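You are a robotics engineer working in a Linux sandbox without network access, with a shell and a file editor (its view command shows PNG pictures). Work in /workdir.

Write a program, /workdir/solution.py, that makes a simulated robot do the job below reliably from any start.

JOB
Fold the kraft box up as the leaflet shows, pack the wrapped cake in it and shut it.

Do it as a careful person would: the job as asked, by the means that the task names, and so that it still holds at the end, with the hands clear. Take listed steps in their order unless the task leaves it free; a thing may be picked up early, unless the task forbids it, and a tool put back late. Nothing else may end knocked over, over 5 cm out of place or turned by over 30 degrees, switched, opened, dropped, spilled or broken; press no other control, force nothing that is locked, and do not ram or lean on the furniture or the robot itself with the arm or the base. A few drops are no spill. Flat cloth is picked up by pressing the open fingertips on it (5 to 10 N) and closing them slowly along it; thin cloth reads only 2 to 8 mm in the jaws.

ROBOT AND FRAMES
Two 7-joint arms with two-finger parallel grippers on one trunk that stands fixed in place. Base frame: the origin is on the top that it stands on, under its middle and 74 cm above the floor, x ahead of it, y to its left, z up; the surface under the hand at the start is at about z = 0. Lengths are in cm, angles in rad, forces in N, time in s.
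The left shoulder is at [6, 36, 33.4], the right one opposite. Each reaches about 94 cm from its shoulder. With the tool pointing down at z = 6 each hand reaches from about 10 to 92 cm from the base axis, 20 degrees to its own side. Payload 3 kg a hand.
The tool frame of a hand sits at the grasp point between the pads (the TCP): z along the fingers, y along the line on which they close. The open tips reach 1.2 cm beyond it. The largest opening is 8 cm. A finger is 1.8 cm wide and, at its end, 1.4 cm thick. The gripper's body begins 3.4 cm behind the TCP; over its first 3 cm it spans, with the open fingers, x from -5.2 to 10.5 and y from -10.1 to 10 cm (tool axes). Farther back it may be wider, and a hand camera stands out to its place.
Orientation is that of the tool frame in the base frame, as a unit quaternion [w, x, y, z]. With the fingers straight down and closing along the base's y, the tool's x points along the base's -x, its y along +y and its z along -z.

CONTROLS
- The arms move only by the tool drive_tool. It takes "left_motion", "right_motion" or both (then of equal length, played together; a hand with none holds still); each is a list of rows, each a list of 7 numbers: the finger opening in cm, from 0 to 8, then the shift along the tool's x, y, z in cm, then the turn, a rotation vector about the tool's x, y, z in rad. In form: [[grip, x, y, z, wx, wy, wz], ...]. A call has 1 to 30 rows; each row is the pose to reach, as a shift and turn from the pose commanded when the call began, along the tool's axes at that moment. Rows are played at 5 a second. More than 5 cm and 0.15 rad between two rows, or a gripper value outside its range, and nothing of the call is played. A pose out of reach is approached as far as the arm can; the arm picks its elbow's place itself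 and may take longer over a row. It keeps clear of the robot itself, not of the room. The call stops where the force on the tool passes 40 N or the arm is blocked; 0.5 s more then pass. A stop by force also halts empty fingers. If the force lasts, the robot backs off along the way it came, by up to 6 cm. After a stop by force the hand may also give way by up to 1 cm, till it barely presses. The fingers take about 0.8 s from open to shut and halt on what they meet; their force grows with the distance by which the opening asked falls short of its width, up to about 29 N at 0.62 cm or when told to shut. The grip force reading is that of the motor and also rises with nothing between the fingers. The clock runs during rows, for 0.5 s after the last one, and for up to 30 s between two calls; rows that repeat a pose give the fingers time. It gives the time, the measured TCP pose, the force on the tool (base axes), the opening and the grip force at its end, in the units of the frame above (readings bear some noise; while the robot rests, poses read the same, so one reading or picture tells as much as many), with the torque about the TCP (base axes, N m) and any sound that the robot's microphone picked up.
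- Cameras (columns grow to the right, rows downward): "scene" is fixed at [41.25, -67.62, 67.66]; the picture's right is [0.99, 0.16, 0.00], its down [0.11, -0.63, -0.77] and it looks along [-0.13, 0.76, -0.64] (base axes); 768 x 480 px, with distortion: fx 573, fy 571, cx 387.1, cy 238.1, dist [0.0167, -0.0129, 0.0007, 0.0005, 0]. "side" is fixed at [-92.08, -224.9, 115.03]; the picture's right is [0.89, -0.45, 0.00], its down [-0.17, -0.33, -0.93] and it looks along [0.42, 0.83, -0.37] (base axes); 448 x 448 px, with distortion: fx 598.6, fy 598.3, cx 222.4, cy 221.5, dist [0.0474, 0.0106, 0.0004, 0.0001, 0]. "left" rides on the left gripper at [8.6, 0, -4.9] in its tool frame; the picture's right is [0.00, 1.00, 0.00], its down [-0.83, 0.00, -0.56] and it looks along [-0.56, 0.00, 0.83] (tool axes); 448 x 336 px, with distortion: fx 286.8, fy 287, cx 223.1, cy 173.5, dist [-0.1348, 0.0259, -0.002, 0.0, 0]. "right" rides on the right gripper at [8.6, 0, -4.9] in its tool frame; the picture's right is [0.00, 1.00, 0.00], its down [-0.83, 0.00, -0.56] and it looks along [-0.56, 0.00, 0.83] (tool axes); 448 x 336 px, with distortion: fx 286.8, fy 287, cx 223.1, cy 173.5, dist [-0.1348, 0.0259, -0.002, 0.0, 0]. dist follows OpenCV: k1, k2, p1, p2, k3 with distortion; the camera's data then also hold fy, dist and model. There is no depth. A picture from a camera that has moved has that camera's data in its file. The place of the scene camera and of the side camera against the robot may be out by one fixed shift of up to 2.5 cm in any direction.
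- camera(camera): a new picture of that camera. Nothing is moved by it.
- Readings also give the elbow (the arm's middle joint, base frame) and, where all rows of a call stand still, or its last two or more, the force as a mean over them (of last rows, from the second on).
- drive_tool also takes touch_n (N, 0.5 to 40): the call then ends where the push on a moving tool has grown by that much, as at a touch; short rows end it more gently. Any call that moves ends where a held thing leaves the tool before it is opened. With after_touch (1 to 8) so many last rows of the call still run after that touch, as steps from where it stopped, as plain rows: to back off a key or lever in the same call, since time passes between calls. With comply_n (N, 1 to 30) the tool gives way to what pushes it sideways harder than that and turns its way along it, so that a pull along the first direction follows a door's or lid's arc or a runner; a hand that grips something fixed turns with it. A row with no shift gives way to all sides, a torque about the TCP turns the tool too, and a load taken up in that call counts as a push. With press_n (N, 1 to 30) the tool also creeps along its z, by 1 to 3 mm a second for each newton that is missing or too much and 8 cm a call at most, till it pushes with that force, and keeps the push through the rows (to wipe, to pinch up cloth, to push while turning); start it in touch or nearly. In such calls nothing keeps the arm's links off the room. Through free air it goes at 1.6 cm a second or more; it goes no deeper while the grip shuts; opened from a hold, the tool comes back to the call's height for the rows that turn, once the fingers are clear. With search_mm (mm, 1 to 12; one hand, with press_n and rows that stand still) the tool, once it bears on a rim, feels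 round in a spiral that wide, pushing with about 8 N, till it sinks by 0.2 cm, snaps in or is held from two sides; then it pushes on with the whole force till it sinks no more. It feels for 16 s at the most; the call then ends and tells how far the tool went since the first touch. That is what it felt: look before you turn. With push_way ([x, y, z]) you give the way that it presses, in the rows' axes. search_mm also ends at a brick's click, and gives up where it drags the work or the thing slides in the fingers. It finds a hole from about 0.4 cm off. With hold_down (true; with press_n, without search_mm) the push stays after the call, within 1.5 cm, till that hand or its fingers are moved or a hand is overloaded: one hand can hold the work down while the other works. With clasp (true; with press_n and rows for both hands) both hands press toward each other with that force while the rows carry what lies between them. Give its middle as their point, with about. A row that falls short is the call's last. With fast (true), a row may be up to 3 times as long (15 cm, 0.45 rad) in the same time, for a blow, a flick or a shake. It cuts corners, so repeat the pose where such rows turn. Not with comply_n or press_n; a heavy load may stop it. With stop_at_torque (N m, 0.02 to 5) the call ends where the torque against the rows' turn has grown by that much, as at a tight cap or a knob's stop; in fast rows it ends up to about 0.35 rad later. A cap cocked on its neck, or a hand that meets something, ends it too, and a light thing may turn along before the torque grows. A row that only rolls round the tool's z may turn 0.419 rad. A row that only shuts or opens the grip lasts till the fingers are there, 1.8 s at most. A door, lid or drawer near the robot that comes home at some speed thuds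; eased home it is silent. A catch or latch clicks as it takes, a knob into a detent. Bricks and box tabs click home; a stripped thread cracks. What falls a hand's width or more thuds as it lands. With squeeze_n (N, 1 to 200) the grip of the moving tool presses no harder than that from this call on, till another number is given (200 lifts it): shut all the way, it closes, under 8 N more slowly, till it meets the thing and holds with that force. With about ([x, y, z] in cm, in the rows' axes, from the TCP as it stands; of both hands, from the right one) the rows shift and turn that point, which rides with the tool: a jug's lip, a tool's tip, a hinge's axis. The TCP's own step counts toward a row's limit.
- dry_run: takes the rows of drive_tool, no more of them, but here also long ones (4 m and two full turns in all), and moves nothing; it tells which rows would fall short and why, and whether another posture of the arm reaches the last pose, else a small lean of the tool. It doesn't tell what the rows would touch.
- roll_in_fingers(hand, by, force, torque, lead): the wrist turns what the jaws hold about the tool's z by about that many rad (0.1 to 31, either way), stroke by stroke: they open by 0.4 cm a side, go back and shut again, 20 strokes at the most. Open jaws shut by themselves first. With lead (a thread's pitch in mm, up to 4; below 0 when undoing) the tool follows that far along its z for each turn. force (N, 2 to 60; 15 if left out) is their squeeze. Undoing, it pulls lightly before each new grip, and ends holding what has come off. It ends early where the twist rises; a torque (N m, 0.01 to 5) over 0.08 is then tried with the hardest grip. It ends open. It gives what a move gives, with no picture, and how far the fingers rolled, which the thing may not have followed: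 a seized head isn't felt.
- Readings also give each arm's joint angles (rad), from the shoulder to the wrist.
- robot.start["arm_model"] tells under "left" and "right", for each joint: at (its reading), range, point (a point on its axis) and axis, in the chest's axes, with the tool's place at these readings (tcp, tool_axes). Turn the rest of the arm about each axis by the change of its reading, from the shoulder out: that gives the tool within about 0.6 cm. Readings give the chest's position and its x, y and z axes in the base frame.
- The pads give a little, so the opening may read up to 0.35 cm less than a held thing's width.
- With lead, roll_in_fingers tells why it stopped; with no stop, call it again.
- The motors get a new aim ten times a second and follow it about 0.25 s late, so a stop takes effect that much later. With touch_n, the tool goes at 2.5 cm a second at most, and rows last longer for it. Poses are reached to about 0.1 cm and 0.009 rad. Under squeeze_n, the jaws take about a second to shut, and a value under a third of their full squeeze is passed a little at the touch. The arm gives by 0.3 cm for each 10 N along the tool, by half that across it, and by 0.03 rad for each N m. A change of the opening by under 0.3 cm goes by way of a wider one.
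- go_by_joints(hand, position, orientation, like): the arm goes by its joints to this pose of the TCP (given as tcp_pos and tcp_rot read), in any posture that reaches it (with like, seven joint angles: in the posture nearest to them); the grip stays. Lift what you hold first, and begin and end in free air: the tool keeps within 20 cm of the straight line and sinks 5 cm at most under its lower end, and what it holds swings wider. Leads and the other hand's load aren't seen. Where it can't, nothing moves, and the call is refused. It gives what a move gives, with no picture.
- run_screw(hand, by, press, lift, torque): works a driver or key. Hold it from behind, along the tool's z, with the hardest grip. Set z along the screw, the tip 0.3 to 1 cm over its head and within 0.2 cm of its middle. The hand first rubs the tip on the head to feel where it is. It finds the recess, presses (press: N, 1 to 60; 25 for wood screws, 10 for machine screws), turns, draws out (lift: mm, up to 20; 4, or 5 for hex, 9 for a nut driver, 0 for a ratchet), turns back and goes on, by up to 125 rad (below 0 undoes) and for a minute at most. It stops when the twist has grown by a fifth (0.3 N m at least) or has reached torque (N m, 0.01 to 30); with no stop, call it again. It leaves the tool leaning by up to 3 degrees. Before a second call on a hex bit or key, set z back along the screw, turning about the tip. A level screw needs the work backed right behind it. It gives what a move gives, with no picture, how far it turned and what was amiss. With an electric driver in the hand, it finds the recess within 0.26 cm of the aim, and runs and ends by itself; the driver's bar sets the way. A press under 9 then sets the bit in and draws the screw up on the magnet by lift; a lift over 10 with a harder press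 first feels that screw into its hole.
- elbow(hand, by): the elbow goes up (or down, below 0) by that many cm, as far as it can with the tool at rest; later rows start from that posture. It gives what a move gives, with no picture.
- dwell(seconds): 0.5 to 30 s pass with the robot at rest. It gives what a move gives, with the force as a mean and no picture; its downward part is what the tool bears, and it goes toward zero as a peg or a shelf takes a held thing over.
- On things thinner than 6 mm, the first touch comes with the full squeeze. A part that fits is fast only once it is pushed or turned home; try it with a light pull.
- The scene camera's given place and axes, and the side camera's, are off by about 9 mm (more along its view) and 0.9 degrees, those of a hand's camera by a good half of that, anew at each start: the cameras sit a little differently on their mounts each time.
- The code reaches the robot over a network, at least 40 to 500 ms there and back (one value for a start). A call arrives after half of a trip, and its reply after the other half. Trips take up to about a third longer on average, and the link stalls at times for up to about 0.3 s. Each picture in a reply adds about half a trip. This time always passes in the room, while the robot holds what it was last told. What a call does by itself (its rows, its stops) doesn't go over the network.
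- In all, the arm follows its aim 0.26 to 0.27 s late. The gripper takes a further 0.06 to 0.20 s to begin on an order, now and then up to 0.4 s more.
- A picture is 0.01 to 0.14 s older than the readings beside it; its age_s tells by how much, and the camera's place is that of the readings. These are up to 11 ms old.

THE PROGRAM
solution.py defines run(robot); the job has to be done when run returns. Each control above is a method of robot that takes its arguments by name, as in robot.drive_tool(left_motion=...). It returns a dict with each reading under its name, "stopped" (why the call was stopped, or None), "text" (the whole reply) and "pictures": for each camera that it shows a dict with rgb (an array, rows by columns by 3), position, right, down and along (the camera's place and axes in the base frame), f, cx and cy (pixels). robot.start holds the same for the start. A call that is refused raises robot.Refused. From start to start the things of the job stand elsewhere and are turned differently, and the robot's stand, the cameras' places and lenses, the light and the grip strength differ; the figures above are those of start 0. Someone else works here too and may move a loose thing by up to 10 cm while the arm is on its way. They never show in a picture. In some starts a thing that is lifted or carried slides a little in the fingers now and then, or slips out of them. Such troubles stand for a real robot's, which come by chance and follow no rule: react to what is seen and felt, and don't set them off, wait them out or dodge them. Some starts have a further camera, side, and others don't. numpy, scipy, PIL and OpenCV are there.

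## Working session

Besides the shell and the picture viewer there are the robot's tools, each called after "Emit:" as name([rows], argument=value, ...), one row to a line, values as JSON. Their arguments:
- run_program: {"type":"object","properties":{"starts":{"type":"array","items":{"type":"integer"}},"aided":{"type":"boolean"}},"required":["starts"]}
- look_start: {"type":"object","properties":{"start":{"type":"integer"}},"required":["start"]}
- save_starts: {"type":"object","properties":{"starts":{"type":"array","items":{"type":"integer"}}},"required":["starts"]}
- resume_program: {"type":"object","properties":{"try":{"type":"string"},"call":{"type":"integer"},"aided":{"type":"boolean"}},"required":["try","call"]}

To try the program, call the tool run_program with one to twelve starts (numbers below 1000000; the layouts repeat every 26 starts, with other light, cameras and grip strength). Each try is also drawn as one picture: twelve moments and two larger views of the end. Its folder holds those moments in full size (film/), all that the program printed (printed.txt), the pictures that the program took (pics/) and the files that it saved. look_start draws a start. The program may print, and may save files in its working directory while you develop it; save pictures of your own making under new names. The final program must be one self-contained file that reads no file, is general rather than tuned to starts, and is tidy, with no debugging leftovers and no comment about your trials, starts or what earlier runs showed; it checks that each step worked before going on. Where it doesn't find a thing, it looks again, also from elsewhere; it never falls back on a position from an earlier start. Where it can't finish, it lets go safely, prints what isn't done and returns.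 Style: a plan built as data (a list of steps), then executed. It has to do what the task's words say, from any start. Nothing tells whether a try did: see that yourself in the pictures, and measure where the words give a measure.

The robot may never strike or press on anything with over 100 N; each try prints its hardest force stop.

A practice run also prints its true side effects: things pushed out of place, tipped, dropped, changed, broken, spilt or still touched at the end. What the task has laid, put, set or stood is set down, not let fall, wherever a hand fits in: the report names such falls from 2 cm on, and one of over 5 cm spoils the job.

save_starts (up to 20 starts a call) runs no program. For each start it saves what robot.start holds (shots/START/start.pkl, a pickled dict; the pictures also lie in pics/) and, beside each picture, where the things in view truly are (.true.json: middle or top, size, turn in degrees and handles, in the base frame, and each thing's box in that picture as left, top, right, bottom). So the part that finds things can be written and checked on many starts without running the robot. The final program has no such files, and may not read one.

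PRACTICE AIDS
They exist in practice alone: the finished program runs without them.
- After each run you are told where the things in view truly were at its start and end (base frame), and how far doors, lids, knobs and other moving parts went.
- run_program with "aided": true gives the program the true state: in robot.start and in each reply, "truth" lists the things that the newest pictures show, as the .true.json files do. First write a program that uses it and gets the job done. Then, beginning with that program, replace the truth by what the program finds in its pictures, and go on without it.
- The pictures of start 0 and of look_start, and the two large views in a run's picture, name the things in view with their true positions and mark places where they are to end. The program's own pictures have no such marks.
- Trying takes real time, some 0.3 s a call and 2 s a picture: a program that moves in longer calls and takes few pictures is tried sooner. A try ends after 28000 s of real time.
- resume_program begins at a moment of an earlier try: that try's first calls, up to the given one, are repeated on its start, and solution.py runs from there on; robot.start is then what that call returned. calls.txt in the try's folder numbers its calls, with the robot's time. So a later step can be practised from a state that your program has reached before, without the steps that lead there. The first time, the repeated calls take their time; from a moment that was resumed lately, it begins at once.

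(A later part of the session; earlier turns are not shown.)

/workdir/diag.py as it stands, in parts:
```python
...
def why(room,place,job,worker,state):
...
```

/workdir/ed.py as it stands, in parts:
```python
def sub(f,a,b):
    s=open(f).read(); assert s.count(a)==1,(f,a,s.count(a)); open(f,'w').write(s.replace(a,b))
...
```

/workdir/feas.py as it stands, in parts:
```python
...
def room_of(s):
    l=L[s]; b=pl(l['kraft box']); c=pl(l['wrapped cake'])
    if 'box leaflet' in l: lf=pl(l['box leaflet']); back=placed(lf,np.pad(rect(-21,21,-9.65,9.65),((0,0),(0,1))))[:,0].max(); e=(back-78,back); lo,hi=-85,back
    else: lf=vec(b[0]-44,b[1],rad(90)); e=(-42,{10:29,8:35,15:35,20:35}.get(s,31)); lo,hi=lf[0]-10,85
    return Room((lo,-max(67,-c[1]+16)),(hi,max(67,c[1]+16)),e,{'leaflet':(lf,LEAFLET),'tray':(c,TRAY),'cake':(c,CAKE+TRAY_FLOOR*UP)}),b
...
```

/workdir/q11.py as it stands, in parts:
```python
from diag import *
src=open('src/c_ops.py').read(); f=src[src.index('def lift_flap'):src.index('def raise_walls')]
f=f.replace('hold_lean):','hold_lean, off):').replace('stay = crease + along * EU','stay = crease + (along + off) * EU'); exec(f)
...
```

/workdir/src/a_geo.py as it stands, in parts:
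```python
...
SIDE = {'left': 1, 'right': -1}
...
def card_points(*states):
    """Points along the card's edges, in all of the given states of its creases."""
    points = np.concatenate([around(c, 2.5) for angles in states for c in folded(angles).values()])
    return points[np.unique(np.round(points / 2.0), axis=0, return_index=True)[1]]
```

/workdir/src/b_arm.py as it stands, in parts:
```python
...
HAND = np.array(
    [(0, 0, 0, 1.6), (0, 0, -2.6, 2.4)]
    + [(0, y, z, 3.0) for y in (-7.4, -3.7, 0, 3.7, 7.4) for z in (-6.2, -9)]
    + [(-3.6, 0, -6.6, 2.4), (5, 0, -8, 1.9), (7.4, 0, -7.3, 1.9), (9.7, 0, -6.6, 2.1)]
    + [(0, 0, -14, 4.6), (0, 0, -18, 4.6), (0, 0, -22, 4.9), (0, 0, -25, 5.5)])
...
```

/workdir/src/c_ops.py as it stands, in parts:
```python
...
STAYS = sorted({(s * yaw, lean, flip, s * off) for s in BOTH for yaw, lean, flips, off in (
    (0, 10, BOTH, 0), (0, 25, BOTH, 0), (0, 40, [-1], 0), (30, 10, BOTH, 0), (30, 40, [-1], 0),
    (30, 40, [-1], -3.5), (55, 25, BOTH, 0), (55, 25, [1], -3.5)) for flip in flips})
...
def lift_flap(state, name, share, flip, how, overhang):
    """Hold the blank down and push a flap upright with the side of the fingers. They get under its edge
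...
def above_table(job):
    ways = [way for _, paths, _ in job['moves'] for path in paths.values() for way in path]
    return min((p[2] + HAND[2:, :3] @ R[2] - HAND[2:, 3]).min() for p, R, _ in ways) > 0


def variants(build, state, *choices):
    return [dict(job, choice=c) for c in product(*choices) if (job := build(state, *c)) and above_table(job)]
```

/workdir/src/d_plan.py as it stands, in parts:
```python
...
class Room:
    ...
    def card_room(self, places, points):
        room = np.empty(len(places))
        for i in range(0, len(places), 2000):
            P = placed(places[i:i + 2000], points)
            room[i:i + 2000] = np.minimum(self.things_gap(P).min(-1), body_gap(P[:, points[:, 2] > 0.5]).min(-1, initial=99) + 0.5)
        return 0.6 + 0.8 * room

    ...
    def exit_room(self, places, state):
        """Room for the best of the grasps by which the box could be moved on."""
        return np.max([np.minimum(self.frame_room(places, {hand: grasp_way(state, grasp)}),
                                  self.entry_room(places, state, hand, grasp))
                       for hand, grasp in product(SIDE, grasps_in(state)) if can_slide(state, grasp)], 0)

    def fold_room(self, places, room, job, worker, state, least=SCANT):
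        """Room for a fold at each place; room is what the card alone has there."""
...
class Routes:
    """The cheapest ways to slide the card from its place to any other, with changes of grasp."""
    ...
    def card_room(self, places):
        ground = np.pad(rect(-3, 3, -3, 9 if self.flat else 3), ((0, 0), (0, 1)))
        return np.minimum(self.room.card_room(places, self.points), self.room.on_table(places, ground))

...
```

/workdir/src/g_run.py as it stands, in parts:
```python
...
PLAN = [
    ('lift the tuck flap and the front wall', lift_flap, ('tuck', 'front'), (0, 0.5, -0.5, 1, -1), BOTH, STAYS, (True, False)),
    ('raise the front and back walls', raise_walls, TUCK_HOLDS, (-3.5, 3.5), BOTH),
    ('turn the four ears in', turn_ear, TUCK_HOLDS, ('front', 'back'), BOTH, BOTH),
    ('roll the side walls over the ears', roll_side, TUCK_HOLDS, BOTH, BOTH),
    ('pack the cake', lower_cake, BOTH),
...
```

```bash
cd /workdir && sed -n 331,620p src/g_run.py; cat diag.py mk2.py t_a.py
```

```text
            if legs or self.held != hold:
                arrived = all(self.slide(*grasp, places) for grasp, places in legs)
                if arrived and hold:
                    self.slide(*hold, self.place[None])
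                else:
                    self.release()
                self.find_box()
            job = next(iter(variants(build, self.state, *zip(job['choice']))), None)
            here = self.place[None]
            if job and self.held == hold:
                room = self.room.fold_room(here, self.room.card_room(here, card_points(*job['states'])), job, worker, self.state)
                room = np.minimum(room, self.room.rehearse(here, job, worker, self.state))
                DEBUG.log('   room here %.1f' % room[0])
                if room[0] > max(SCANT, min(spare, 1.6) - 0.6 - 0.2 * n):
                    if hold:
                        self.rig.mend_posture(hold[0])
                    else:
                        self.park(*SIDE)
                    return job, worker
        raise Failed('the box could not be brought to a place with room')

    # ---- the cake

    def cake_way(self, grip, place, opening):
        return shifted(self.world(cake_grip(*grip), place), self.floor(place) * UP, opening)

    def pick_cake(self, spare, hand, grip):
        DEBUG.log('pick %.1f' % spare, hand, grip, headroom(self.card(), self.cake[None]))
        if spare < SCANT or not self.in_box(self.cake) and headroom(self.card(), self.cake[None]) < 0:
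            raise Failed('there is no room to pick the cake up')
        wide, lift = (6.8, 9) if self.in_box(self.cake) else (8, 4)
        self.park(OTHER[hand])
        self.travel(hand, backed(self.cake_way(grip, self.cake, wide), 7))
        DEBUG.tag = 'cake glance'
        agreement, place = fit_cake([self.snap(hand)], self.cake, self.floor(self.cake))
        DEBUG.cake(place, agreement)
        if agreement < 0.4 or apart(place, self.cake) > 2:
            raise Failed('the cake is not where it was seen')
        way = self.cake_way(grip, place, 0)
        self.rig.go({hand: [shifted(backed(way, 4), 0, wide), shifted(way, 0, wide)]}, step=2, touch_n=12)
        self.rig.go({hand: [way]}, squeeze_n=14)
        DEBUG.state(self, 'cake', hand)
        self.check_grip(hand, 'the cake', 4)
        self.cake, self.carrying, self.room = place, (hand, grip), self.room.without_cake()
        self.rig.go({hand: [backed(way, lift)]}, step=1)
        self.check_grip(hand, 'the cake', 4)

    def set_down(self, hand, way):
        """Lower the cake till it stands, at about the height of a waypoint, and open the fingers."""
        self.check_grip(hand, 'the cake', 4)
        above = self.rig.aim[hand]
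        self.rig.play({hand: [backed(way, 2, 0)]}, step=0.5, touch_n=5)
        if self.rig.measured(hand)[0][2] > way[0][2] + 2.5:
            self.rig.go({hand: [above]})
            raise Failed('something is in the way of the cake')
        self.rig.play({hand: [backed(way, -0.9, 0)]}, step=0.25, touch_n=4)
        self.rig.resync(hand)
        self.rig.go({hand: [shifted(self.rig.aim[hand], 0.05 * UP, way[2])]}, squeeze_n=200)
        self.carrying = None

    def put_cake(self, place):
        hand, grip = self.carrying
        wide, lift = (6.8, 9.5) if self.in_box(place) else (8, 4)
        self.travel(hand, backed(self.cake_way(grip, place, 0), lift))
        self.set_down(hand, self.cake_way(grip, place, wide))
        self.note_cake(place)
        self.rig.go({hand: [backed(self.rig.aim[hand], 7)]})

    def pack(self, build, choices):
        """Bring the box and the cake into the reach of one hand, put the cake in, and see that it leaves room for the flaps."""
        def best(hands, card, slanted=False):
            return best_grip(self.room.without_cake(), card, self.cake, hands, slanted)

        def lies_well():
            u, v, _ = ((placed(self.cake, ring(*CAKE[:2] / 2, 0)) - self.place * [1, 1, 0]) @ yawed(self.place[2])).T
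            return abs(u).max() < 7.2 and abs(v).max() < 5

        if not self.held:
            self.find_cake()
        if not lies_well():
            takers = [hand for hand in SIDE if best([hand], NO_CARD)[0] > 1] or [best(SIDE, NO_CARD, True)[1]]
            job, hand = self.arrange(build, choices, takers)
            self.find_cake()
            if best([hand], self.card())[0] < 1 and not self.in_box(self.cake):
                spare, first, grip = best(SIDE, self.card(), True)
                place = resting_place(self.room.without_cake(), self.card(), self.cake, first, grip, hand)
                DEBUG.log('shift cake', first, grip, place * [1, 1, 57.3])
                self.pick_cake(spare, first, grip)
                self.put_cake(place)
                self.find_cake()
            self.pick_cake(*best([hand], self.card()))
            self.execute(job, hand)
            self.find_box()
            self.note_cake(self.place + np.pi / 2 * UP)
            self.find_cake()
        if lies_well():
            self.state['cake'] = 1

    # ---- folds

    def crease(self, build, choices):
        """Make one fold, and see that it has taken."""
        job, worker = self.arrange(build, choices)
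        if self.held and self.state.get('back', 0) > 30 and all(self.state.get(('outer', s), 0) < 80 for s in BOTH):
            along = yawed(self.anchor[2]) @ EV
            self.anchor = self.anchor + along * ((self.place - self.anchor) @ along)
        self.execute(job, worker)
        self.confirm(job)

    def confirm(self, job):
        if self.held:
            self.check_grip(self.held[0], 'the flap')
        outcomes = [job['after'], {}, *(mishap for mishap in job['mishaps'] if mishap != job['after'])]
        if self.find_box(outcomes, trust=job['trust']) != job['after']:
            raise Failed('the fold has not taken')
        self.mishaps = ()

    def execute(self, job, worker, first=0):
        self.attempt, self.mishaps = (worker, job['choice']), job['mishaps']
        hands = {'work': worker, 'hold': OTHER[worker]}
        for k, (kind, paths, options) in list(enumerate(job['moves']))[first:]:
            DEBUG.mark(self, (job['choice'], worker, k))
            if kind == 'enter':
                (role, (way,)), = paths.items()
                self.approach(hands[role], way)
            else:
                places = {'work': self.place, 'hold': self.anchor if self.held else self.place}
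                self.act(kind, {hands[role]: [self.world(way, places[role]) for way in path]
                                for role, path in paths.items()}, **options)
            DEBUG.state(self, kind, hands[next(iter(paths), 'work')])

    def act(self, kind, paths, seconds=0, force=0, step=4.0):
        hand, path = next(iter(paths.items()), (None, None))
        if kind == 'travel':
            self.travel(hand, path[0])
        elif kind == 'go':
            self.rig.go(paths, step=step)
        elif kind == 'feel':
            self.rig.go(paths, touch_n=force)
        elif kind == 'check':
            self.check_grip(hand, 'the ear')
        elif kind == 'settle':
            for way in path:
                self.rig.settle(hand, way)
        elif kind == 'catch':
            self.catch(hand, path[0], force)
        elif kind == 'press':
            self.press(hand, path[0], force)
        elif kind == 'bear':
            self.bear(hand, force, False)
        elif kind == 'lift':
            self.rig.go({hand: [shifted(self.rig.aim[hand], 2.5 * UP)] * 2})
            self.rig.resync(hand)
        elif kind == 'pinch':
            self.rig.go({hand: [shifted(path[0], 0, self.rig.aim[hand][2])]}, step=1)
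            self.rig.go(paths, squeeze_n=force)
            self.check_grip(hand, 'the ear')
        elif kind == 'touch':
            self.rig.play(paths, step=0.25, touch_n=force)
        elif kind == 'set down':
            self.set_down(hand, path[0])
        elif kind == 'click':
            self.click(hand, path[0])
        elif kind == 'wait':
            self.rig.call('dwell', seconds=seconds)

    def catch(self, hand, way, force):
        """Feel along the table for the card's edge and push on it; the waypoint is where that should end."""
        ahead, push = unit((way[0] - self.rig.aim[hand][0]) * [1, 1, 0]), 0
        while push < force - 1.5:
            if push < 2.5:
                self.rig.resync(hand)
                goal = shifted(way, ((self.rig.aim[hand][0] - way[0]) @ ahead + 0.3) * ahead)
            else:
                goal = shifted(goal, (force - push) / 20 * ahead)
            if (goal[0] - way[0]) @ ahead > 0.8 or self.rig.reading(hand, 'contact_force')[2] > 6:
                raise Failed("the card's edge was not felt")
            self.rig.go({hand: [goal] * 4})
            push = -self.rig.reading(hand, 'contact_force') @ ahead
            DEBUG.log('     catch %.2f z %.2f push %.1f fz %.1f' % ((self.rig.measured(hand)[0] - way[0]) @ ahead, self.rig.measured(hand)[0][2], push, self.rig.reading(hand, 'contact_force')[2]))
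        self.place = self.place + goal[0] - way[0]

    def click(self, hand, way):
        """Squeeze a side wall together, ease the grip, and push the wall down with the palm till both tabs click.

        The ears under the wall give way only if the back wall can right itself, so the other hand yields to the lid."""
        other = OTHER[hand]
        for opening in (0.7, 0.66, 0.74, 0.68):
            self.rig.go({hand: [way] * 4}, squeeze_n=200)
            DEBUG.state(self, 'squeezed', hand)
            self.check_grip(hand, 'the side wall', 0.4)
            self.rig.go({hand: [shifted(way, 0, opening)] * 7})
            self.rig.play({hand: [shifted(way, -1.5 * UP, opening)]}, step=0.15, touch_n=14)
            DEBUG.state(self, 'pushed', hand)
            if self.rig.clicks < 2:
                self.bear(hand, 22, False)
                DEBUG.state(self, 'borne', hand)
            for _ in range(3):
                pull = self.rig.reading(other, 'contact_force') * [1, 1, 0]
                DEBUG.log('     pull', (yawed(self.place[2]).T @ pull).round(1), 'grip', self.rig.reading(hand, 'grip_force'))
                if self.rig.clicks < 2 and norm(pull) > 1.5:
                    self.rig.go({other: [shifted(self.rig.aim[other], 0.25 * unit(pull))] * 4})
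                    DEBUG.state(self, 'yielded', hand)
            self.rig.go({hand: [shifted(self.rig.aim[hand], 1.0 * UP)] * 2})
            self.rig.resync(hand)
            if self.rig.clicks >= 2:
                self.rig.clicks = 0
                return
        raise Failed('the tabs did not click')

    def withdraw(self, hand):
        """Loosen the fingers and draw a hand off the card: backward, and upward where that is not enough."""
        card = self.card(*self.mishaps)
        for lift in (0, 6, 0, 6):
            self.rig.resync(hand)
            way = shifted(self.rig.measured(hand), 0.5 * UP)
            if way[0][2] > 7.5 and card.query(way[0])[0] > 4.5:
                return
            loose = shifted(way, 0, np.clip(way[2] + 1.2, 2.5, 8))
            self.rig.play({hand: [way, loose, loose, loose, backed(shifted(loose, lift * UP), 6 - lift)]}, squeeze_n=200)

    def let_go(self):
        """Put down or let go of whatever is held, and draw the hands back."""
        if self.carrying:
            self.rig.call('dwell', seconds=1)
            p, _, opening = self.rig.measured(self.carrying[0])
            if opening > 4:
                self.put_cake(self.cake)
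            else:
                self.note_cake(vec(*p[:2], 0))
            self.carrying = None
        for hand in self.free_hands():
            self.withdraw(hand)
        self.release()

    def undone(self, plan):
        """The plan from its first step that is still to be done."""
        return list(dropwhile(lambda step: not variants(step[1], self.state, *step[2:]), plan))

    def perform(self, plan):
        """Do the first step that is due, till none is; where one fails, let go, look, and try it another way."""
        trouble = None
        for _ in range(ROUNDS):
            try:
                if trouble:
                    self.let_go()
                    self.find_box([{}, *self.mishaps])
                trouble, self.attempt, self.mishaps = None, None, ()
                if not (steps := self.undone(plan)):
                    return
                _, build, *choices = steps[0]
                DEBUG.mark(self)
                DEBUG.log('CK', DEBUG.n, build.__name__, self.state)
                DEBUG.check(build)
                (self.pack if build is lower_cake else self.crease)(build, choices)
            except Failed as failure:
                DEBUG.failed(self, failure)
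                trouble = failure
                self.shunned.append(self.attempt)
        raise trouble or Failed('the folds do not stay')


ROUNDS = 34
TUCK_HOLDS = PINCHES['tuck']
PLAN = [
    ('lift the tuck flap and the front wall', lift_flap, ('tuck', 'front'), (0, 0.5, -0.5, 1, -1), BOTH, STAYS, (True, False)),
    ('raise the front and back walls', raise_walls, TUCK_HOLDS, (-3.5, 3.5), BOTH),
    ('turn the four ears in', turn_ear, TUCK_HOLDS, ('front', 'back'), BOTH, BOTH),
    ('roll the side walls over the ears', roll_side, TUCK_HOLDS, BOTH, BOTH),
    ('pack the cake', lower_cake, BOTH),
    ("fold the lid's wings", fold_wing, TUCK_HOLDS, BOTH, BOTH),
    ('shut the lid', shut_lid, BOTH)]


def run(robot):
    job = Job(robot)
    try:
        job.survey()
        job.perform(PLAN)
    except Failed as trouble:
        print(f'Stopped, as {trouble}. Not done: {"; ".join(step[0] for step in job.undone(PLAN))}.')
    for last in (job.let_go, partial(job.park, 'left'), partial(job.park, 'right')):
        try:
            last()
        except Failed as trouble:
            print(f'A hand is not drawn back, as {trouble}.')
from feas import *
def why(room,place,job,worker,state):
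    hands={'work':worker,'hold':OTHER[worker]}; P=place[None]; out={}
    def put(k,v): out[k]=min(out.get(k,99),round(float(v),1))
    pts=card_points(*job['states']); X=placed(P,pts)
    put('card/things',0.6+0.8*room.things_gap(X).min()); put('card/body',1+0.8*body_gap(X[:,pts[:,2]>0.5]).min(initial=99)); put('table',room.on_table(P,job['ground'])[0])
    for fr in key_frames(job['moves'],{'hold':grasp_way(state,job['grasp'])} if job['grasp'] else {}):
        S=dict(room.parked)
        for r,w in fr.items():
            h=hands[r]; q,sp,s=posture(h,*posed(place,*w[:2])); S[h]=s
            m=np.minimum((q-LOWEST)*LEVER,(HIGHEST-q)*LEVER)
            put(r+(' q%d'%(m.argmin()+1) if m.min()<sp+1e-6 else ' swing'),sp)
            b=(body_gap(s,SIDE[h])-RADII)[:-2]; put(r+' body%d'%b.argmin(),b.min()); put(r+' things',(room.things_gap(s)-RADII).min())
        put('arms',arm_gap(S['left'],S['right'],RADII+SWAY))
    return {k:v for k,v in sorted(out.items(),key=lambda x:x[1]) if v<min(out.values())+1.2}
def draw(room,place,state,name,extra=()):
    im=np.full((700,900,3),255,np.uint8); px=lambda P:np.c_[450-5*np.atleast_2d(P)[:,1],420-5*np.atleast_2d(P)[:,0]].astype(np.int32)
    for s in (1,-1): cv2.circle(im,tuple(map(int,px(vec(6,36*s))[0])),46,(0,0,0))
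    cv2.circle(im,(450,420),27,(0,0,0))
    for e in room.edges: cv2.line(im,(0,420-5*e),(900,420-5*e),(150,150,150))
    for pl_,sz,c in ((room.tray,TRAY,(0,150,0)),(room.leaflet,LEAFLET,(200,0,0))):
        cv2.polylines(im,[px(placed(pl_,np.pad(rect(-sz[0]/2,sz[0]/2,-sz[1]/2,sz[1]/2),((0,0),(0,1)))))],True,c)
    for p,c in ((place,(0,100,200)),*extra):
        for k in folded(state).values(): cv2.polylines(im,[px(placed(p,k))],True,c)
    return im
if __name__=='__main__':
  ims=[]
  for s in map(int,sys.argv[1:]):
    room,place=room_of(s); state={'front':59,'tuck':63}
    G=np.stack(np.meshgrid(np.arange(-4,41,2.),np.arange(-31,31,2.),rad(np.arange(0,360,10)),indexing='ij'),-1).reshape(-1,3)
    jobs=variants(raise_walls,state,*PLAN[2][1:]); card=room.card_room(G,card_points(*jobs[0]['states'])); res=[]
    for job,w in product(jobs,SIDE):
        sp=room.fold_room(G,card,job,w,-1,state); i=sp.argmax(); res.append((sp[i],G[i],job,w))
    res.sort(key=lambda r:-r[0]); print('==',s)
    for sp,p,job,w in res[:4]: print('  %.1f'%sp,(p*[1,1,57.3]).round(),w,job['choice'],why(room,p,job,w,state))
    ims.append(draw(room,place,state,s,[(res[0][1],(0,0,255))])[100:600,100:800])
  while len(ims)%2: ims.append(0*ims[0])
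  cv2.imwrite('pics/diag.png',np.vstack([np.hstack(ims[i:i+2]) for i in range(0,len(ims),2)]))
import sys,glob,base64,pickle
# mk2.py main.py [run call [move index]]
s=''.join(open(f).read() for f in sorted(glob.glob('src/[a-x]_*.py')))+'\n'
a=sys.argv[2:]; ck=None
if a:
    C=pickle.load(open(glob.glob('runs/%s*/ck.pkl'%a[0].replace(':','_start'))[0],'rb')); n=int(a[1])
    if n not in C: print(sorted(C))
    print(pickle.loads(C[n])[5:]); ck=base64.b64encode(C[n]).decode(),n,int(a[2]) if a[2:] else None
import os
s+='UNTIL=%r\n'%os.environ.get('UNTIL')+'CHEAT=%r\n'%bool(os.environ.get('CHEAT'))+'CK=%r\n'%(ck,)+open(sys.argv[1]).read()
open('solution.py','w').write(s); compile(s,'solution.py','exec')
import base64,os,traceback,time
def run(robot):
    DEBUG.reply(robot.start,0); job=Job(robot); first=0; mid=None; DEBUG.cheat=CHEAT; DEBUG.until=UNTIL
    try:
        if CK:
            d,cams,clicks,job.rig.aim,room,first,mid=pickle.loads(base64.b64decode(CK[0])); DEBUG.n=CK[1]; job.__dict__.update(d); job.rig.clicks=clicks or 0
            for h in SIDE: job.cameras[h].__dict__.update(cams[h])
            job.room.__dict__.update(room); DEBUG.state(job,'resume')
        else: job.survey()
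        if mid:
            build=job.undone(PLAN)[0][1]; j=dict(build(job.state,*mid[0]),choice=mid[0]); job.execute(j,mid[1],mid[2] if CK[2] is None else CK[2])
            if build is not lower_cake: job.confirm(j)
        job.perform(PLAN)
        DEBUG.log('DONE'); job.let_go(); job.park(*SIDE)
    except (Failed,Stop) as e: DEBUG.log('GAVE UP',e)
    except Exception: DEBUG.log('CRASH',traceback.format_exc())
    DEBUG.log('  ALL',' '.join('%s=%.0f'%(SHORT[n[10:]],x['now']) for n,x in sorted(DEBUG.T.items()) if n[10:] in SHORT and abs(x['now'])>0.7),'cpu %.0f'%time.process_time(),'t %.0f'%job.rig.last['time_s'],'calls',DEBUG.n)
```

```bash
cd /workdir && cat src/f_see.py; cat feas.py chain.py cs.py sm.py
```

```text
# ---------------------------------------------------------------- where to look from

LENS_AT, LENS = vec(8.6, 0, -4.9), np.c_[vec(0, 1, 0), vec(-0.829, 0, -0.559), vec(-0.559, 0, 0.829)]
BODY = np.array(
    [(x, 0, z, 5.6) for x in (0, -7) for z in (3, 8)] + [(-0.4 * (z - 8), 0, z, 3.2) for z in range(12, 90, 4)]
    + [(x, 36 * s, z, 9.8) for s in BOTH for x in (-1, 6) for z in (3, 9)]
    + [(6, 36 * s, z, 8.5) for s in BOTH for z in (17, 25, 33)])


def hidden(eye, points, spheres):
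    """Which points lie behind any of the spheres (x, y, z, radius) as seen from the eye."""
    rays, centres = points - eye, spheres[:, :3] - eye
    nearest = unit(rays) @ centres.T
    along = np.clip(nearest, 0, norm(rays, axis=-1, keepdims=True))
    return (dot(centres, centres).T - 2 * along * nearest + along ** 2 < spheres[:, 3] ** 2).any(-1)


def blockers(arms, hand):
    """The spheres of the robot that may come into the view of a hand's camera."""
    spheres = [np.c_[S, RADII][len(HAND) + 2 if name == hand else 0:] for name, S in arms.items()]
    return np.concatenate([BODY, *spheres])


def finger_spheres(p, R, opening):
    joints = np.array([(0, s * (opening / 2 + y), z) for s in BOTH for y, z in ((0.7, 0.4), (0.9, -0.7), (1.4, -1.9), (1.9, -3.2))])
    return np.c_[p + joints @ R.T, np.full(len(joints), 1.35)]


def viewpoints(target, distances):
    """Tool poses that aim a hand's camera at a target from above."""
    for yaw, tilt, distance in product(range(0, 360, 20), (-20, 0, 17, 32), distances):
        R = yawed(rad(yaw)) @ tool(-UP, EU) @ turn(rad(tilt) * EV)
        yield target - R @ (LENS_AT + distance * LENS @ vec(0, -0.1, 1)), R


def in_sight(p, R, points, spheres):
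    """Which points a hand's camera sees from a tool pose."""
    eye = p + R @ LENS_AT
    x, y, z = ((points - eye) @ R @ LENS).T
    return (abs(x) < 0.8 * z) & (y > -0.6 * z) & (y < 0.35 * z) & ~hidden(eye, points, spheres)


# ---------------------------------------------------------------- finding things in pictures

CANVAS = 500, 380
MIDDLE = (vec(*CANVAS) - 1) / 2
CARD_WARMTH = 0.19, 0.235


class Camera:
    """What is learnt about a hand's camera: how it sits on its mount, and how warm the table looks to it."""

    def __init__(self):
        self.mount, self.table = np.zeros(6), (0, 0)

    def learn_table(self, views, points):
        """Take the table's colour from points of which most lie on bare table."""
        red = [view.at(np.where(view.burnt < 0.9, view.warmth[0], np.nan), points) for view in views]
        green = [view.at(view.warmth[1], points) for view in views]
        self.table = np.nanpercentile(red, 35), np.nanpercentile(green, 10)


class View:
    """A picture without distortion, as warmth, which shadows hardly change; the robot is blanked out.

    Warmth is red against green; where red is overexposed, green against blue stands in."""

    def __init__(self, camera, picture, spheres):
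        self.camera, self.f, self.eye = camera, picture['f'], vec(*picture['position'])
        self.axes = np.array([picture[name] for name in ('right', 'down', 'along')], float).T
        lens = np.array([[self.f, 0, picture['cx']], [0, picture['fy'], picture['cy']], [0, 0, 1]])
        ideal = np.array([[self.f, 0, MIDDLE[0]], [0, self.f, MIDDLE[1]], [0, 0, 1]])
        maps = cv2.initUndistortRectifyMap(lens, vec(*picture['dist']), None, ideal, CANVAS, cv2.CV_32FC1)
        rgb = cv2.GaussianBlur(np.asarray(picture['rgb'], np.float32), (0, 0), 0.7)
        rgb = cv2.remap(rgb, *maps, cv2.INTER_LINEAR, borderValue=(np.nan,) * 3)
        pixels = np.stack(np.meshgrid(*(np.arange(1.5, n, 4) for n in CANVAS)), -1)
        rays = np.dstack([(pixels - MIDDLE) / self.f, np.ones(pixels.shape[:2])]) @ self.axes.T
        ground = self.eye + rays * self.eye[2] / np.maximum(-rays[..., 2:], 0.1)
        covered = hidden(self.eye, ground.reshape(-1, 3), spheres).reshape(pixels.shape[:2])
        rgb[covered.repeat(4, 0).repeat(4, 1)] = np.nan
        self.warmth = -np.diff(np.log(rgb.transpose(2, 0, 1) + 6), axis=0)
        self.burnt = np.clip((rgb[..., 0] - 240) / 10, 0, 1)

    def shade(self, level=0.0, gain=1.0, limit=np.inf):
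        """Warmth above a level, on a scale with the table at 0, card at 1, the cake near 3 and the tray near -4."""
        red, green = ((self.warmth[i] - self.camera.table[i]) / CARD_WARMTH[i] for i in (0, 1))
        return np.clip(gain * (red + self.burnt * np.maximum(green - red, 0) - level), -limit, limit)

    def pixels(self, points):
        mount = self.camera.mount
        X = (points - self.eye - self.axes @ mount[:3]) @ (self.axes @ turn(mount[3:]))
        return self.f * X[..., :2] / np.maximum(X[..., 2:], 0.5) + MIDDLE

    def at(self, image, points):
        return sample(image, self.pixels(points), 0)


def sample(image, pixels, order=1):
    return ndimage.map_coordinates(image, [pixels[..., 1], pixels[..., 0]], order=order, cval=np.nan)


def filled(outlines):
    mask = np.zeros(CANVAS[::-1], np.float32)
    for outline in outlines:
        cv2.fillPoly(mask, [np.int32(np.clip(outline, -2e4, 2e4) * 8)], 1, shift=3)
    return mask


def search(views, pattern, centre, spans, steps):
    """The place near centre at which a pattern (points, weights, level, gain) scores best, and that score per sighting."""
    points, weights, level, gain = pattern
    images, steps = [view.shade(level, gain, 1) for view in views], vec(*steps)
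    ticks = [np.arange(-(span // step), span // step + 1) * step for span, step in zip(spans, steps)]
    places = centre + np.stack(np.meshgrid(*ticks), -1).reshape(-1, 3)
    for level in range(1, 6):
        P = placed(places, points)
        scores = sum(np.nan_to_num(view.at(values, P)) @ weights for view, values in zip(views, images))
        best = places[np.argsort(-scores)[:240 // level ** 2]]
        places = (best[:, None] + np.array(list(product((-1, 0, 1), repeat=3))) * steps / 2 ** level).reshape(-1, 3)
    centre = best[0]
    seen = sum(np.isfinite(view.at(values, placed(centre, points))) @ abs(weights) for view, values in zip(views, images))
    return centre, scores.max() / (seen + 0.2 * abs(weights).sum())


def edge_weights(polygons):
    """A matrix that turns the corners of polygons into points along their edges, and where each polygon's points end."""
    blocks = []
    for corners in polygons:
        own = np.eye(len(corners))
        counts = np.ceil(norm(np.roll(corners, -1, 0) - corners, axis=1) / 0.7).astype(int)
        blocks.append(np.concatenate([np.linspace(a, b, n, endpoint=False) for a, b, n in zip(own, np.roll(own, -1, 0), counts)]))
    return block_diag(*blocks), np.cumsum([len(block) for block in blocks])[:-1]


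def outline_errors(view, image, pixels, ends, reach):
    """The points on a shape's outline, their outward normals, and how far out the picture's edge lies (nan: none found)."""
    outlines = np.split(pixels, ends)
    normals = unit(np.concatenate([np.roll(o, -1, 0) - o for o in outlines])) @ [[0, 1], [-1, 0]]
    mask = filled(outlines)
    side = sample(mask, pixels - 2.5 * normals, 0) - sample(mask, pixels + 2.5 * normals, 0)
    chosen = np.flatnonzero((abs(side) > 0.5) & np.isfinite(sample(image, pixels)))
    normals = normals[chosen] * side[chosen, None]
    profile = sample(image, pixels[chosen, None] + np.arange(-reach - 3.5, reach + 4)[:, None] * normals[:, None])
    drops = profile[:, :-1] - profile[:, 1:]
    windows = np.nan_to_num(np.lib.stride_tricks.sliding_window_view(drops, 7, 1), nan=-9)
    offsets = np.arange(-reach, reach + 1)
    heights = windows @ vec(0.4, 0.8, 1, 1, 1, 0.8, 0.4)
    best = (np.minimum(heights, 0.9) * (1 - 0.5 * abs(offsets) / reach) + 0.1 * windows[..., 3]).argmax(1)
    rows = np.arange(len(chosen))
    mass = np.maximum(windows[rows, best], 0) ** 2
    errors = offsets[best] + mass @ np.arange(-3, 4) / (mass.sum(1) + 1e-9)
    return chosen, normals, np.where(heights[rows, best] > 0.3, errors, np.nan)


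def fit(views, shape, guess, doubt, level=0, sign=1, reaches=(24, 16, 10, 7, 5, 4, 4)):
    """Fit the outline of the polygons shape(x) to the edges of something warm (or cold, by sign).

    Gives x, how uncertain it is, and the share of the outline in view that lies on such an edge."""
    weights, ends = edge_weights(shape(guess))
    images = [view.shade(level, sign, 1.3) for view in views]

    def project(x):
        points = weights @ np.concatenate(shape(x))
        return [view.pixels(points) for view in views]

    x = guess
    for reach in reaches:
        nudged = [project(x + 0.01 * step) for step in np.diag(doubt)]
        slopes, errors = [], []
        for k, pixels in enumerate(project(x)):
            chosen, normals, found = outline_errors(views[k], images[k], pixels, ends, reach)
            slopes.append(np.array([((moved[k] - pixels)[chosen] * normals).sum(1) for moved in nudged]).T / 0.01)
            errors.append(found)
        slopes, errors = np.concatenate(slopes), np.concatenate(errors)
        J, e, step = slopes[np.isfinite(errors)], errors[np.isfinite(errors)], np.zeros(len(x))
        for _ in range(5):
            trust = 0.1 / (1 + ((e - J @ step) / (0.3 * reach)) ** 2) ** 2 / max(1, reach / 7) ** 2
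            spread = np.linalg.inv(J.T @ (trust[:, None] * J) + np.eye(len(x)))
            step = spread @ (J.T @ (trust * e) + (guess - x) / doubt)
        x = x + doubt * step
    shape(x)
    return x, doubt * np.sqrt(np.diag(spread)), (abs(e - J @ step) < 2.5).sum() / (len(errors) + 5)


def block(size, place):
    """The faces of a block at place (x, y, yaw, height of its underside)."""
    low, high = (np.c_[rect(-size[0] / 2, size[0] / 2, -size[1] / 2, size[1] / 2), np.full(4, place[3] + z)] for z in (0, size[2]))
    return [placed(place[:3], face) for face in (high, *(np.array([low[i - 1], low[i], high[i], high[i - 1]]) for i in range(4)))]


def pattern(inside, outside, level, gain):
    """Points that should lie above a level of warmth, and points that should not."""
    return np.array([*inside, *outside]), np.r_[np.ones(len(inside)), np.full(len(outside), -len(inside) / max(len(outside), 1))], level, gain


def ring(u, v, z):
    return np.pad(around(rect(-u, u, -v, v), 3), ((0, 0), (0, 1)), constant_values=z)


def on_leaflet(us, heights):
    return [(u, 13.9 * h - LEAFLET[1] / 2, h * LEAFLET[2]) for u in us for h in heights]


def card_pattern(angles):
    points = np.concatenate([c.mean(0) + k * (around(c, 2) - c.mean(0)) for c in folded(angles).values() for k in (0.85, 0.4)])
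    return pattern(points[np.unique(np.round(points / 3.5), axis=0, return_index=True)[1]], [], 0.62, 5)


TRAY_PATTERN = pattern(ring(5.6, 8.6, 0.9), ring(8, 11, 0), -1.5, -1)
CAKE_PATTERN = pattern([(u, v, 4.8) for u in (-1.8, 0, 1.8) for v in (-5.3, -3.3, 3.3, 5.3)],
                       [*ring(4.5, 8, 4), *((u, v, 4.8) for u in (-1.8, 0, 1.8) for v in (-1, 1))], 1.5, 1)
LEAFLET_PATTERN = pattern(
    on_leaflet((-15, -12, -1.5, 1.5, 12, 15), (0.13, 0.23, 0.42, 0.5, 0.73, 0.77)),
    on_leaflet((-20, -6.8, 6.8, 20), (0.18, 0.46, 0.8)) + on_leaflet((-13.5, 0, 13.5), (0.02, 0.32, 0.62, 0.94)), 0.45, 2)


def fit_box(views, place, angles, doubt=(1.5, 1.5, 0.07)):
    """Fit the box's place and creases; the score grows with the card that the outline covers and the edges that agree."""
    names = list(PANELS)[1:]
    loose = [10 if name in angles and name[0] not in ('outer', 'top', 'inner') else 2 for name in names]

    def shape(x):
        return [placed(x[:3], corners) for corners in folded(dict(zip(names, x[3:]))).values()]

    x, spread, agreement = fit(views, shape, np.r_[place, [angles.get(name, 0) for name in names]], np.r_[doubt, loose])
    covered = sum(np.nansum(view.shade(0.62, 5, 1) * filled([view.pixels(around(c, 1)) for c in shape(x)])) for view in views)
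    return dict(score=covered / 1e4 + agreement, agreement=agreement, place=x[:3], spread=spread[:3] @ [1, 1, 12],
                angles=dict(zip(names, x[3:])))


def calibrate(views, cameras, place):
    """Fit the flat blank's place together with the cameras' seats on their mounts."""
    def shape(x):
        for camera, mount in zip(cameras, x[3:].reshape(-1, 6)):
            camera.mount = mount
        return [placed(x[:3], corners) for corners in folded({}).values()]

    seats = np.tile(np.repeat([0.4, 0.007], 3), len(cameras))
    x, _, agreement = fit(views, shape, np.r_[place, 0 * seats], np.r_[2, 2, 0.1, seats])
    return x[:3], agreement


def find_tray(views, centre, spans, least):
    """The tray's place, or None if it is not in view."""
    place, sure = search(views, TRAY_PATTERN, centre, (*spans, np.pi / 2), (2.5, 2.5, rad(18)))
    DEBUG.log('    tray %.2f' % sure, (place * [1, 1, 57.3]).round(1))
    if sure > least:
        return fit(views, partial(block, TRAY), np.r_[place, 0], vec(1.5, 1.5, 0.15, 0.1), 0, -1)[0][:3]


def fit_cake(views, place, floor):
    """How well the brown top of the cake, on both sides of its label, fits near a place; and where."""
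    def shape(x):
        return [placed(x[:3], np.c_[rect(-2.68, 2.68, s * 1.92, s * 6.15), np.full(4, x[3])]) for s in BOTH]

    x, _, agreement = fit(views, shape, np.r_[place, floor + CAKE[2]], vec(1.5, 1.5, 0.15, 0.1), 1.5)
    return agreement, x[:3]


def map_room(views, card):
    """The room as the pictures show it, or None where a thing is missing; card: points of the blank."""
    leaflet, sure = search(views, LEAFLET_PATTERN, vec(10, 0, 0), (60, 48, np.pi), (3, 3, rad(10)))
    tray = find_tray(views, vec(15, 0, 0), (33, 84), 0.45)
    DEBUG.log('   map_room leaflet %.2f' % sure)
    if sure < 0.25 or tray is None:
        return None
    xs, ys, behind = np.arange(-60, 81.0), np.arange(-110, 111.0), np.sign(leaflet[0])
    ground = np.dstack([*np.meshgrid(xs, ys, indexing='ij'), np.zeros((len(xs), len(ys)))])
    shades = np.array([view.at(view.shade(), ground) for view in views])
    plain = np.where(abs(shades - 0.2) < 0.55, shades, np.nan)
    rise = np.convolve(median(plain[:, :, 45:-45].swapaxes(0, 1)), behind * vec(-1, -1, -1, 0, 1, 1, 1), 'same')
    front = xs[np.argmax(np.where((behind * xs < -2) & (behind * xs > -45), rise, -9))]
    back = behind * (behind * placed(leaflet, ring(*LEAFLET[:2] / 2, 0))[:, 0]).max()
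    strip = (xs > min(front, back) + 2) & (xs < max(front, back))
    wall = median(shades[:, strip].transpose(2, 0, 1)) < -0.25
    left, right = (min(abs(ys[wall & (s * ys > 60)]), default=110) - 2 for s in BOTH)
    things = {'leaflet': (leaflet, LEAFLET), 'tray': (tray, TRAY), 'cake': (tray, CAKE + TRAY_FLOOR * UP)}
    odd = strip[:, None] & (abs(ys) < np.where(ys > 0, left, right)) & (np.fmin.reduce(shades) > 0.6) & (cKDTree(card).query(ground)[0] > 5)
    odd &= (block_gap(ground, tray, TRAY) > 2) & (block_gap(ground, leaflet, LEAFLET) > 4)
    odd = ndimage.binary_dilation(ndimage.binary_opening(odd, iterations=2), np.ones((5, 5)))
    for k, (rows, columns) in enumerate(ndimage.find_objects(ndimage.label(odd)[0])):
        x, y = xs[rows], ys[columns]
        things[k] = vec(x.mean(), y.mean(), 0), vec(len(x) - 2, len(y) - 2, 2.5)
    low, high = sorted([back, -85 * behind])
    return Room((low, -right), (high, left), sorted([front, back]), things)


def median(rows):
    """The median of what is known in each row; 0 where nothing is."""
    return np.array([np.median(known) if len(known := row[np.isfinite(row)]) else 0 for row in rows])
import sys,time,pickle
exec(''.join(open(f'src/{f}.py').read() for f in('a_geo','b_arm','c_ops','d_plan')))
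s=open('src/g_run.py').read(); exec(s[s.index('TUCK_HOLDS ='):])
L=pickle.load(open('lay.pkl','rb'))
def pl(t): return vec(t[0][0],t[0][1],rad(t[2]))
def room_of(s):
    l=L[s]; b=pl(l['kraft box']); c=pl(l['wrapped cake'])
    if 'box leaflet' in l: lf=pl(l['box leaflet']); back=placed(lf,np.pad(rect(-21,21,-9.65,9.65),((0,0),(0,1))))[:,0].max(); e=(back-78,back); lo,hi=-85,back
    else: lf=vec(b[0]-44,b[1],rad(90)); e=(-42,{10:29,8:35,15:35,20:35}.get(s,31)); lo,hi=lf[0]-10,85
    return Room((lo,-max(67,-c[1]+16)),(hi,max(67,c[1]+16)),e,{'leaflet':(lf,LEAFLET),'tray':(c,TRAY),'cake':(c,CAKE+TRAY_FLOOR*UP)}),b
if __name__=='__main__':
  N=int(sys.argv[1])
  for s in map(int,sys.argv[2:]):
    room,place=room_of(s); state={}; held=None; print('==',s,place[:2],np.degrees(place[2]).round())
    for b,*ch in PLAN[:N]:
        t=time.time(); r=Routes(room,place,state,held); t1=time.time(); jobs=variants(b,state,*ch); name=b.__name__
        try: job,w,legs,place,spare=choose(r,jobs)
        except Failed: print(name,'NONE',np.isfinite(r.cost[0]).sum()); job=jobs[0]; state={**state,**job['after']}; held=None; continue
        print('%-10s %-5s %s spare %.1f'%(name,w,np.r_[place[:2],np.degrees(wrap(place[2]))].round(),spare),job['choice'],[(g[0][0]+str(g[1][0])[0],*g[1][1:],len(p)) for g,p in legs],'%.0f+%.0fs'%(t1-t,time.time()-t1),flush=True)
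        state={**state,**job['after']}; held=(OTHER[w],job['grasp']) if job['grasp'] else None
from diag import *
def nearest(r,jobs):
    out=[]
    for job,w in product(jobs,SIDE):
        g=(OTHER[w],job['grasp']) if job['grasp'] else None
        live=np.flatnonzero(np.isfinite(r.cost[r.layer(g)]))
        if len(live):
            sp=r.room.fold_room(r.places[live],r.room.card_room(r.places[live],card_points(*job['states'])),job,w,r.state,-4); i=sp.argmax(); out.append((sp[i],r.places[live[i]],job,w))
    out.sort(key=lambda x:-x[0])
    return ''.join('\n      %.1f %s %s %s %s'%(sp,(p*[1,1,57.3]).round(),w,j['choice'],why(r.room,p,j,w,r.state)) for sp,p,j,w in out[:2])+' least %.1f card %.1f'%(r.least,r.card_room(r.places[r.start][None])[0])
N=int(sys.argv[1])
for s in map(int,sys.argv[2:]):
    room,place=room_of(s); state={}; held=None; print('==',s,place[:2],np.degrees(place[2]).round()); T=time.process_time(); takes=0
    for _,b,*ch in PLAN[:N]:
      while variants(b,state,*ch):
        r=Routes(room,place,state,held); jobs=variants(b,state,*ch); name=b.__name__
        try: job,w,legs,spare=choose(r,jobs); place=legs[-1][1][-1] if legs else place
        except Failed: print(name,'NONE',np.isfinite(r.cost[0]).sum(),nearest(r,jobs)); job=jobs[0]; state={**state,**job['after']}; held=None; continue
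        takes+=sum(g!=held for g,p in legs)
        print('%-10s %-5s %s spare %.1f'%(name,w,np.r_[place[:2],np.degrees(wrap(place[2]))].round(),spare),job['choice'],[(g[0][0]+str(g[1][0])[0],len(p)) for g,p in legs],why(room,place,job,w,state) if spare<1.3 else '',flush=True)
        state={**state,**job['after']}; held=(OTHER[w],job['grasp']) if job['grasp'] else None
        if b is lower_cake: room=room.without_cake()
    print('takes',takes,'cpu %.0f'%(time.process_time()-T))
from diag import *
import pickle
D=vec(1,1,57.3); rng=np.random.default_rng(0)
for s in map(int,sys.argv[1:]):
    room,place=room_of(s); r=Routes(room,place,{},None); live=np.flatnonzero(np.isfinite(r.cost[0])); P=r.places[live]
    cards={n:room.card_room(P,card_points(*[{n:a} for a in (0,45,90)])) for n in ('tuck','front')}
    seen={}
    def ev(c):
        if c not in seen:
            name,share,flip,how,w=c; job=lift_flap({},name,share,flip,how); seen[c]=(-9,None,None)
            if job and above_table(job) and abs(share)<=1 and 0<=how[1]<=48 and abs(how[3])<=5:
                sp=room.fold_room(P,cards[name],job,w,{},-3); sp[sp<=-3]=-3; i=sp.argmax(); seen[c]=(sp[i],P[i],job)
        return seen[c][0]
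    for _ in range(1200):
        ev((str(rng.choice(['tuck','front'])),float(rng.choice([0,.5,-.5,1,-1])),int(rng.choice(BOTH)),(int(rng.choice(range(-90,91,15))),int(rng.choice([10,20,30,40])),int(rng.choice(BOTH)),float(rng.choice([0,3.5,-3.5,5,-5]))),str(rng.choice(list(SIDE)))))
    for _ in range(1500):
        top=sorted(seen,key=lambda c:-seen[c][0])[:25]; n,sh,f,(t,l,hf,o),w=top[rng.integers(25)]
        ev((n,sh+float(rng.choice([0,0,.5,-.5])),f*int(rng.choice([1,1,1,-1])),(t+int(rng.choice([0,15,-15])),l+int(rng.choice([0,5,-5])),hf,float(rng.choice([o,o,0,3.5,-3.5,5,-5]))),w))
    print('==',s,(place*D).round(),'edges',room.edges,len(P))
    top=sorted(seen,key=lambda c:-seen[c][0])
    for c in top[:5]+[c for c in top if abs(c[3][3])<4][:4]: print('  %.1f'%seen[c][0],(seen[c][1]*D).round(),c,why(room,seen[c][1],seen[c][2],c[4],{}),flush=True)
import sys,glob,re,os
# sm.py [run] : failures per start, with the lines before
n=sys.argv[1] if sys.argv[1:] else sorted(os.listdir('runs'))[-1][:3]; ctx=int(sys.argv[2]) if sys.argv[2:] else 1
for d in sorted(glob.glob('runs/%s_*'%n)):
    L=[re.sub(r' q3 .*| +(?= )|np.float64|np.int64','',l.rstrip()) for l in open(d+'/log.txt')]; step=''; print('##',d[9:],len(L),'lines')
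    for i,l in enumerate(L):
        if l.startswith('CK'): step=l
        if l.startswith(('FAILED','GAVE','CRASH','DONE','EXCUSED')):
            print(' ',i+1,step,'>',l[:150])
            if l.startswith('CRASH'): print('     ',*L[-5:-1],sep='\n      ')
            elif l.startswith(('FAILED','GAVE UP ')) and l!='GAVE UP':
                for k in L[max(0,i-ctx):i]:
                    if not k.startswith('FAILED'): print('       ',k[:190])
        elif '!!' in l and re.search('leant|struck|knock|thud|touch(ed|es)|moved by|Someone',l): print(' ',i+1,step,l[:150])
```

```bash
cd /workdir && cat > q38.py <<'E'
from diag import *
import collections
jobs=variants(lift_flap,{},*PLAN[0][2:]); print(collections.Counter((j['choice'][0],j['choice'][-1]) for j in jobs))
j=lift_flap({},'front',0,1,STAYS[0],True); print(j is None, j and above_table(j))
for how in STAYS[:30]:
  j=lift_flap({},'front',0,1,how,True)
  if j:
    ways = [way for _, paths, _ in j['moves'] for path in paths.values() for way in path]
    print(how,min((p[2] + HAND[2:, :3] @ R[2] - HAND[2:, 3]).min() for p, R, _ in ways)); break
for s in map(int,sys.argv[1:]):
    room,place=room_of(s); r=Routes(room,place,{},None); live=np.flatnonzero(np.isfinite(r.cost[0])); P=r.places[live]
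    print(s,(place*[1,1,57.3]).round(),room.edges,len(P),P[:,0].min(),P[:,0].max())
    res=[]
    for job in jobs:
        if job['choice'][-1]:
            card=room.card_room(P,card_points(*job['states']))
            for w in SIDE:
                sp=room.fold_room(P,card,job,w,{},-3); i=sp.argmax(); res.append((sp[i],P[i],job,w))
    res.sort(key=lambda x:-x[0])
    for sp,p,job,w in res[:3]: print('  %.1f'%sp,(p*[1,1,57.3]).round(),w,job['choice'],why(room,p,job,w,{}),room.exit_room(p[None],job['after']))
E
python3 q38.py 7 23 10 12 2 11
```

```text
Counter({('tuck', False): 182, ('front', False): 166})
False False
(-55, 25, -1, 0) -5.2879720897257645
7 [ 11. -17. 100.] (-42, 31) 84 8.7 26.7
23 [ 13. -19. 109.] (-42, 31) 90 10.8 26.8
10 [ 10. -15.  87.] (-42, 29) 113 7.9 23.9
12 [ 13.  15. 104.] (-42, 31) 311 -3.4000000000000004 26.6
2 [ 11. -18. 115.] (-42, 31) 87 9.3 25.3
11 [  9. -18.  98.] (-42, 31) 101 6.699999999999999 26.7
```

```bash
cd /workdir && cat > /tmp/e1.py <<'E'
from ed import *
sub('src/c_ops.py',"    return min((p[2] + HAND[2:, :3] @ R[2] - HAND[2:, 3]).min() for p, R, _ in ways) > 0",
"    return len(job['void']) or min((p[2] + HAND[2:, :3] @ R[2] - HAND[2:, 3]).min() for p, R, _ in ways) > 0")
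E
PYTHONPATH=. python3 /tmp/e1.py; cat ed.py; python3 q38.py 7 23 10 12 2 11
```

```text
def sub(f,a,b):
    s=open(f).read(); assert s.count(a)==1,(f,a,s.count(a)); open(f,'w').write(s.replace(a,b))
def between(f,a,b,new):
    s=open(f).read(); i=s.index(a); j=s.index(b,i+1) if b else len(s); open(f,'w').write(s[:i]+new+s[j:])
Counter({('tuck', False): 182, ('front', True): 166, ('front', False): 166})
False 2
(-55, 25, -1, 0) -5.2879720897257645
7 [ 11. -17. 100.] (-42, 31) 84 8.7 26.7
  2.7 [ 27. -19. 100.] right ('front', -0.5, 1, (-55, 25, 1, 3.5), True) {'hold body22': 2.7, 'arms': 2.9, 'hold body2': 3.0} [6.74407302]
  2.7 [ 27. -17. 100.] right ('front', 0, 1, (-55, 25, 1, 3.5), True) {'hold body22': 2.7, 'card/things': 2.8, 'arms': 2.9, 'hold q6': 3.9} [8.18665844]
  2.6 [ 27. -17. 100.] right ('front', -1, 1, (-55, 25, 1, 3.5), True) {'hold body2': 2.6, 'card/things': 2.8, 'arms': 2.9} [8.18665844]
23 [ 13. -19. 109.] (-42, 31) 90 10.8 26.8
  2.2 [ 27. -11. 109.] left ('front', 1, 1, (0, 40, -1, 0), True) {'arms': 2.2, 'card/things': 2.3, 'hold body18': 2.9, 'hold q4': 3.4} [9.33056276]
  1.6 [ 27.  -9. 109.] left ('front', 0.5, 1, (0, 40, -1, 0), True) {'card/things': 1.6, 'arms': 2.2} [9.33170294]
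  1.3 [ 27.  -9. 109.] left ('front', 0, 1, (0, 40, -1, 0), True) {'hold q4': 1.3, 'card/things': 1.6, 'arms': 2.2} [9.33170294]
10 [ 10. -15.  87.] (-42, 29) 113 7.9 23.9
  2.0 [24. -9. 87.] left ('front', 1, 1, (30, 40, -1, -3.5), True) {'hold body3': 2.0, 'arms': 2.9} [9.38669982]
  2.0 [24. -7. 87.] left ('front', 0.5, 1, (30, 40, -1, -3.5), True) {'card/things': 2.0, 'hold body3': 2.1, 'hold q4': 2.8, 'arms': 2.9} [9.390805]
  1.6 [24. -9. 87.] left ('front', 1, 1, (30, 40, -1, 0), True) {'hold body17': 1.6, 'arms': 1.6, 'hold q1': 1.8, 'hold body3': 2.1} [9.38669982]
12 [ 13.  15. 104.] (-42, 31) 311 -3.4000000000000004 26.6
  2.9 [ 27.  17. 104.] left ('front', 1, 1, (30, 40, -1, -3.5), True) {'arms': 2.9, 'hold body18': 3.2, 'hold swing': 3.8} [6.57322746]
  2.9 [ 25.  23. 104.] left ('front', 0, 1, (30, 40, -1, -3.5), True) {'hold body18': 2.9, 'arms': 2.9, 'card/things': 3.4, 'hold swing': 3.4} [1.54112976]
  2.9 [ 27.  19. 104.] left ('front', 0.5, 1, (30, 40, -1, -3.5), True) {'arms': 2.9, 'hold body18': 3.3} [5.16640132]
2 [ 11. -18. 115.] (-42, 31) 87 9.3 25.3
  0.7 [ 25. -12. 115.] left ('front', 1, 1, (0, 40, -1, 0), True) {'card/things': 1.2, 'hold q4': 1.4, 'hold body3': 2.1, 'arms': 2.2} [9.35488655]
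  0.6 [ 23. -18. 115.] right ('front', 0, 1, (-30, 40, -1, 3.5), True) {'hold body22': 0.6, 'hold swing': 0.7, 'hold body11': 0.9} [7.90508111]
  0.5 [ 21. -12. 115.] right ('front', -0.5, 1, (-30, 40, -1, 0), True) {'hold swing': 0.5, 'arms': 0.6, 'card/things': 0.9, 'hold body22': 1.2, 'hold body11': 1.3} [9.39811154]
11 [  9. -18.  98.] (-42, 31) 101 6.699999999999999 26.7
  2.5 [ 27. -16.  98.] right ('front', -1, 1, (-55, 25, 1, 3.5), True) {'hold body22': 2.5, 'card/things': 2.7, 'arms': 2.9, 'hold body2': 3.6} [8.7770368]
  2.4 [ 27. -16.  98.] right ('front', 0, 1, (-55, 25, 1, 3.5), True) {'hold body22': 2.4, 'card/things': 2.7, 'arms': 2.9, 'hold q6': 3.1} [8.7770368]
  2.4 [ 27. -20.  98.] right ('front', -0.5, 1, (-55, 25, 1, 3.5), True) {'hold body22': 2.4, 'hold body2': 2.5, 'arms': 2.9} [5.9038974]
```

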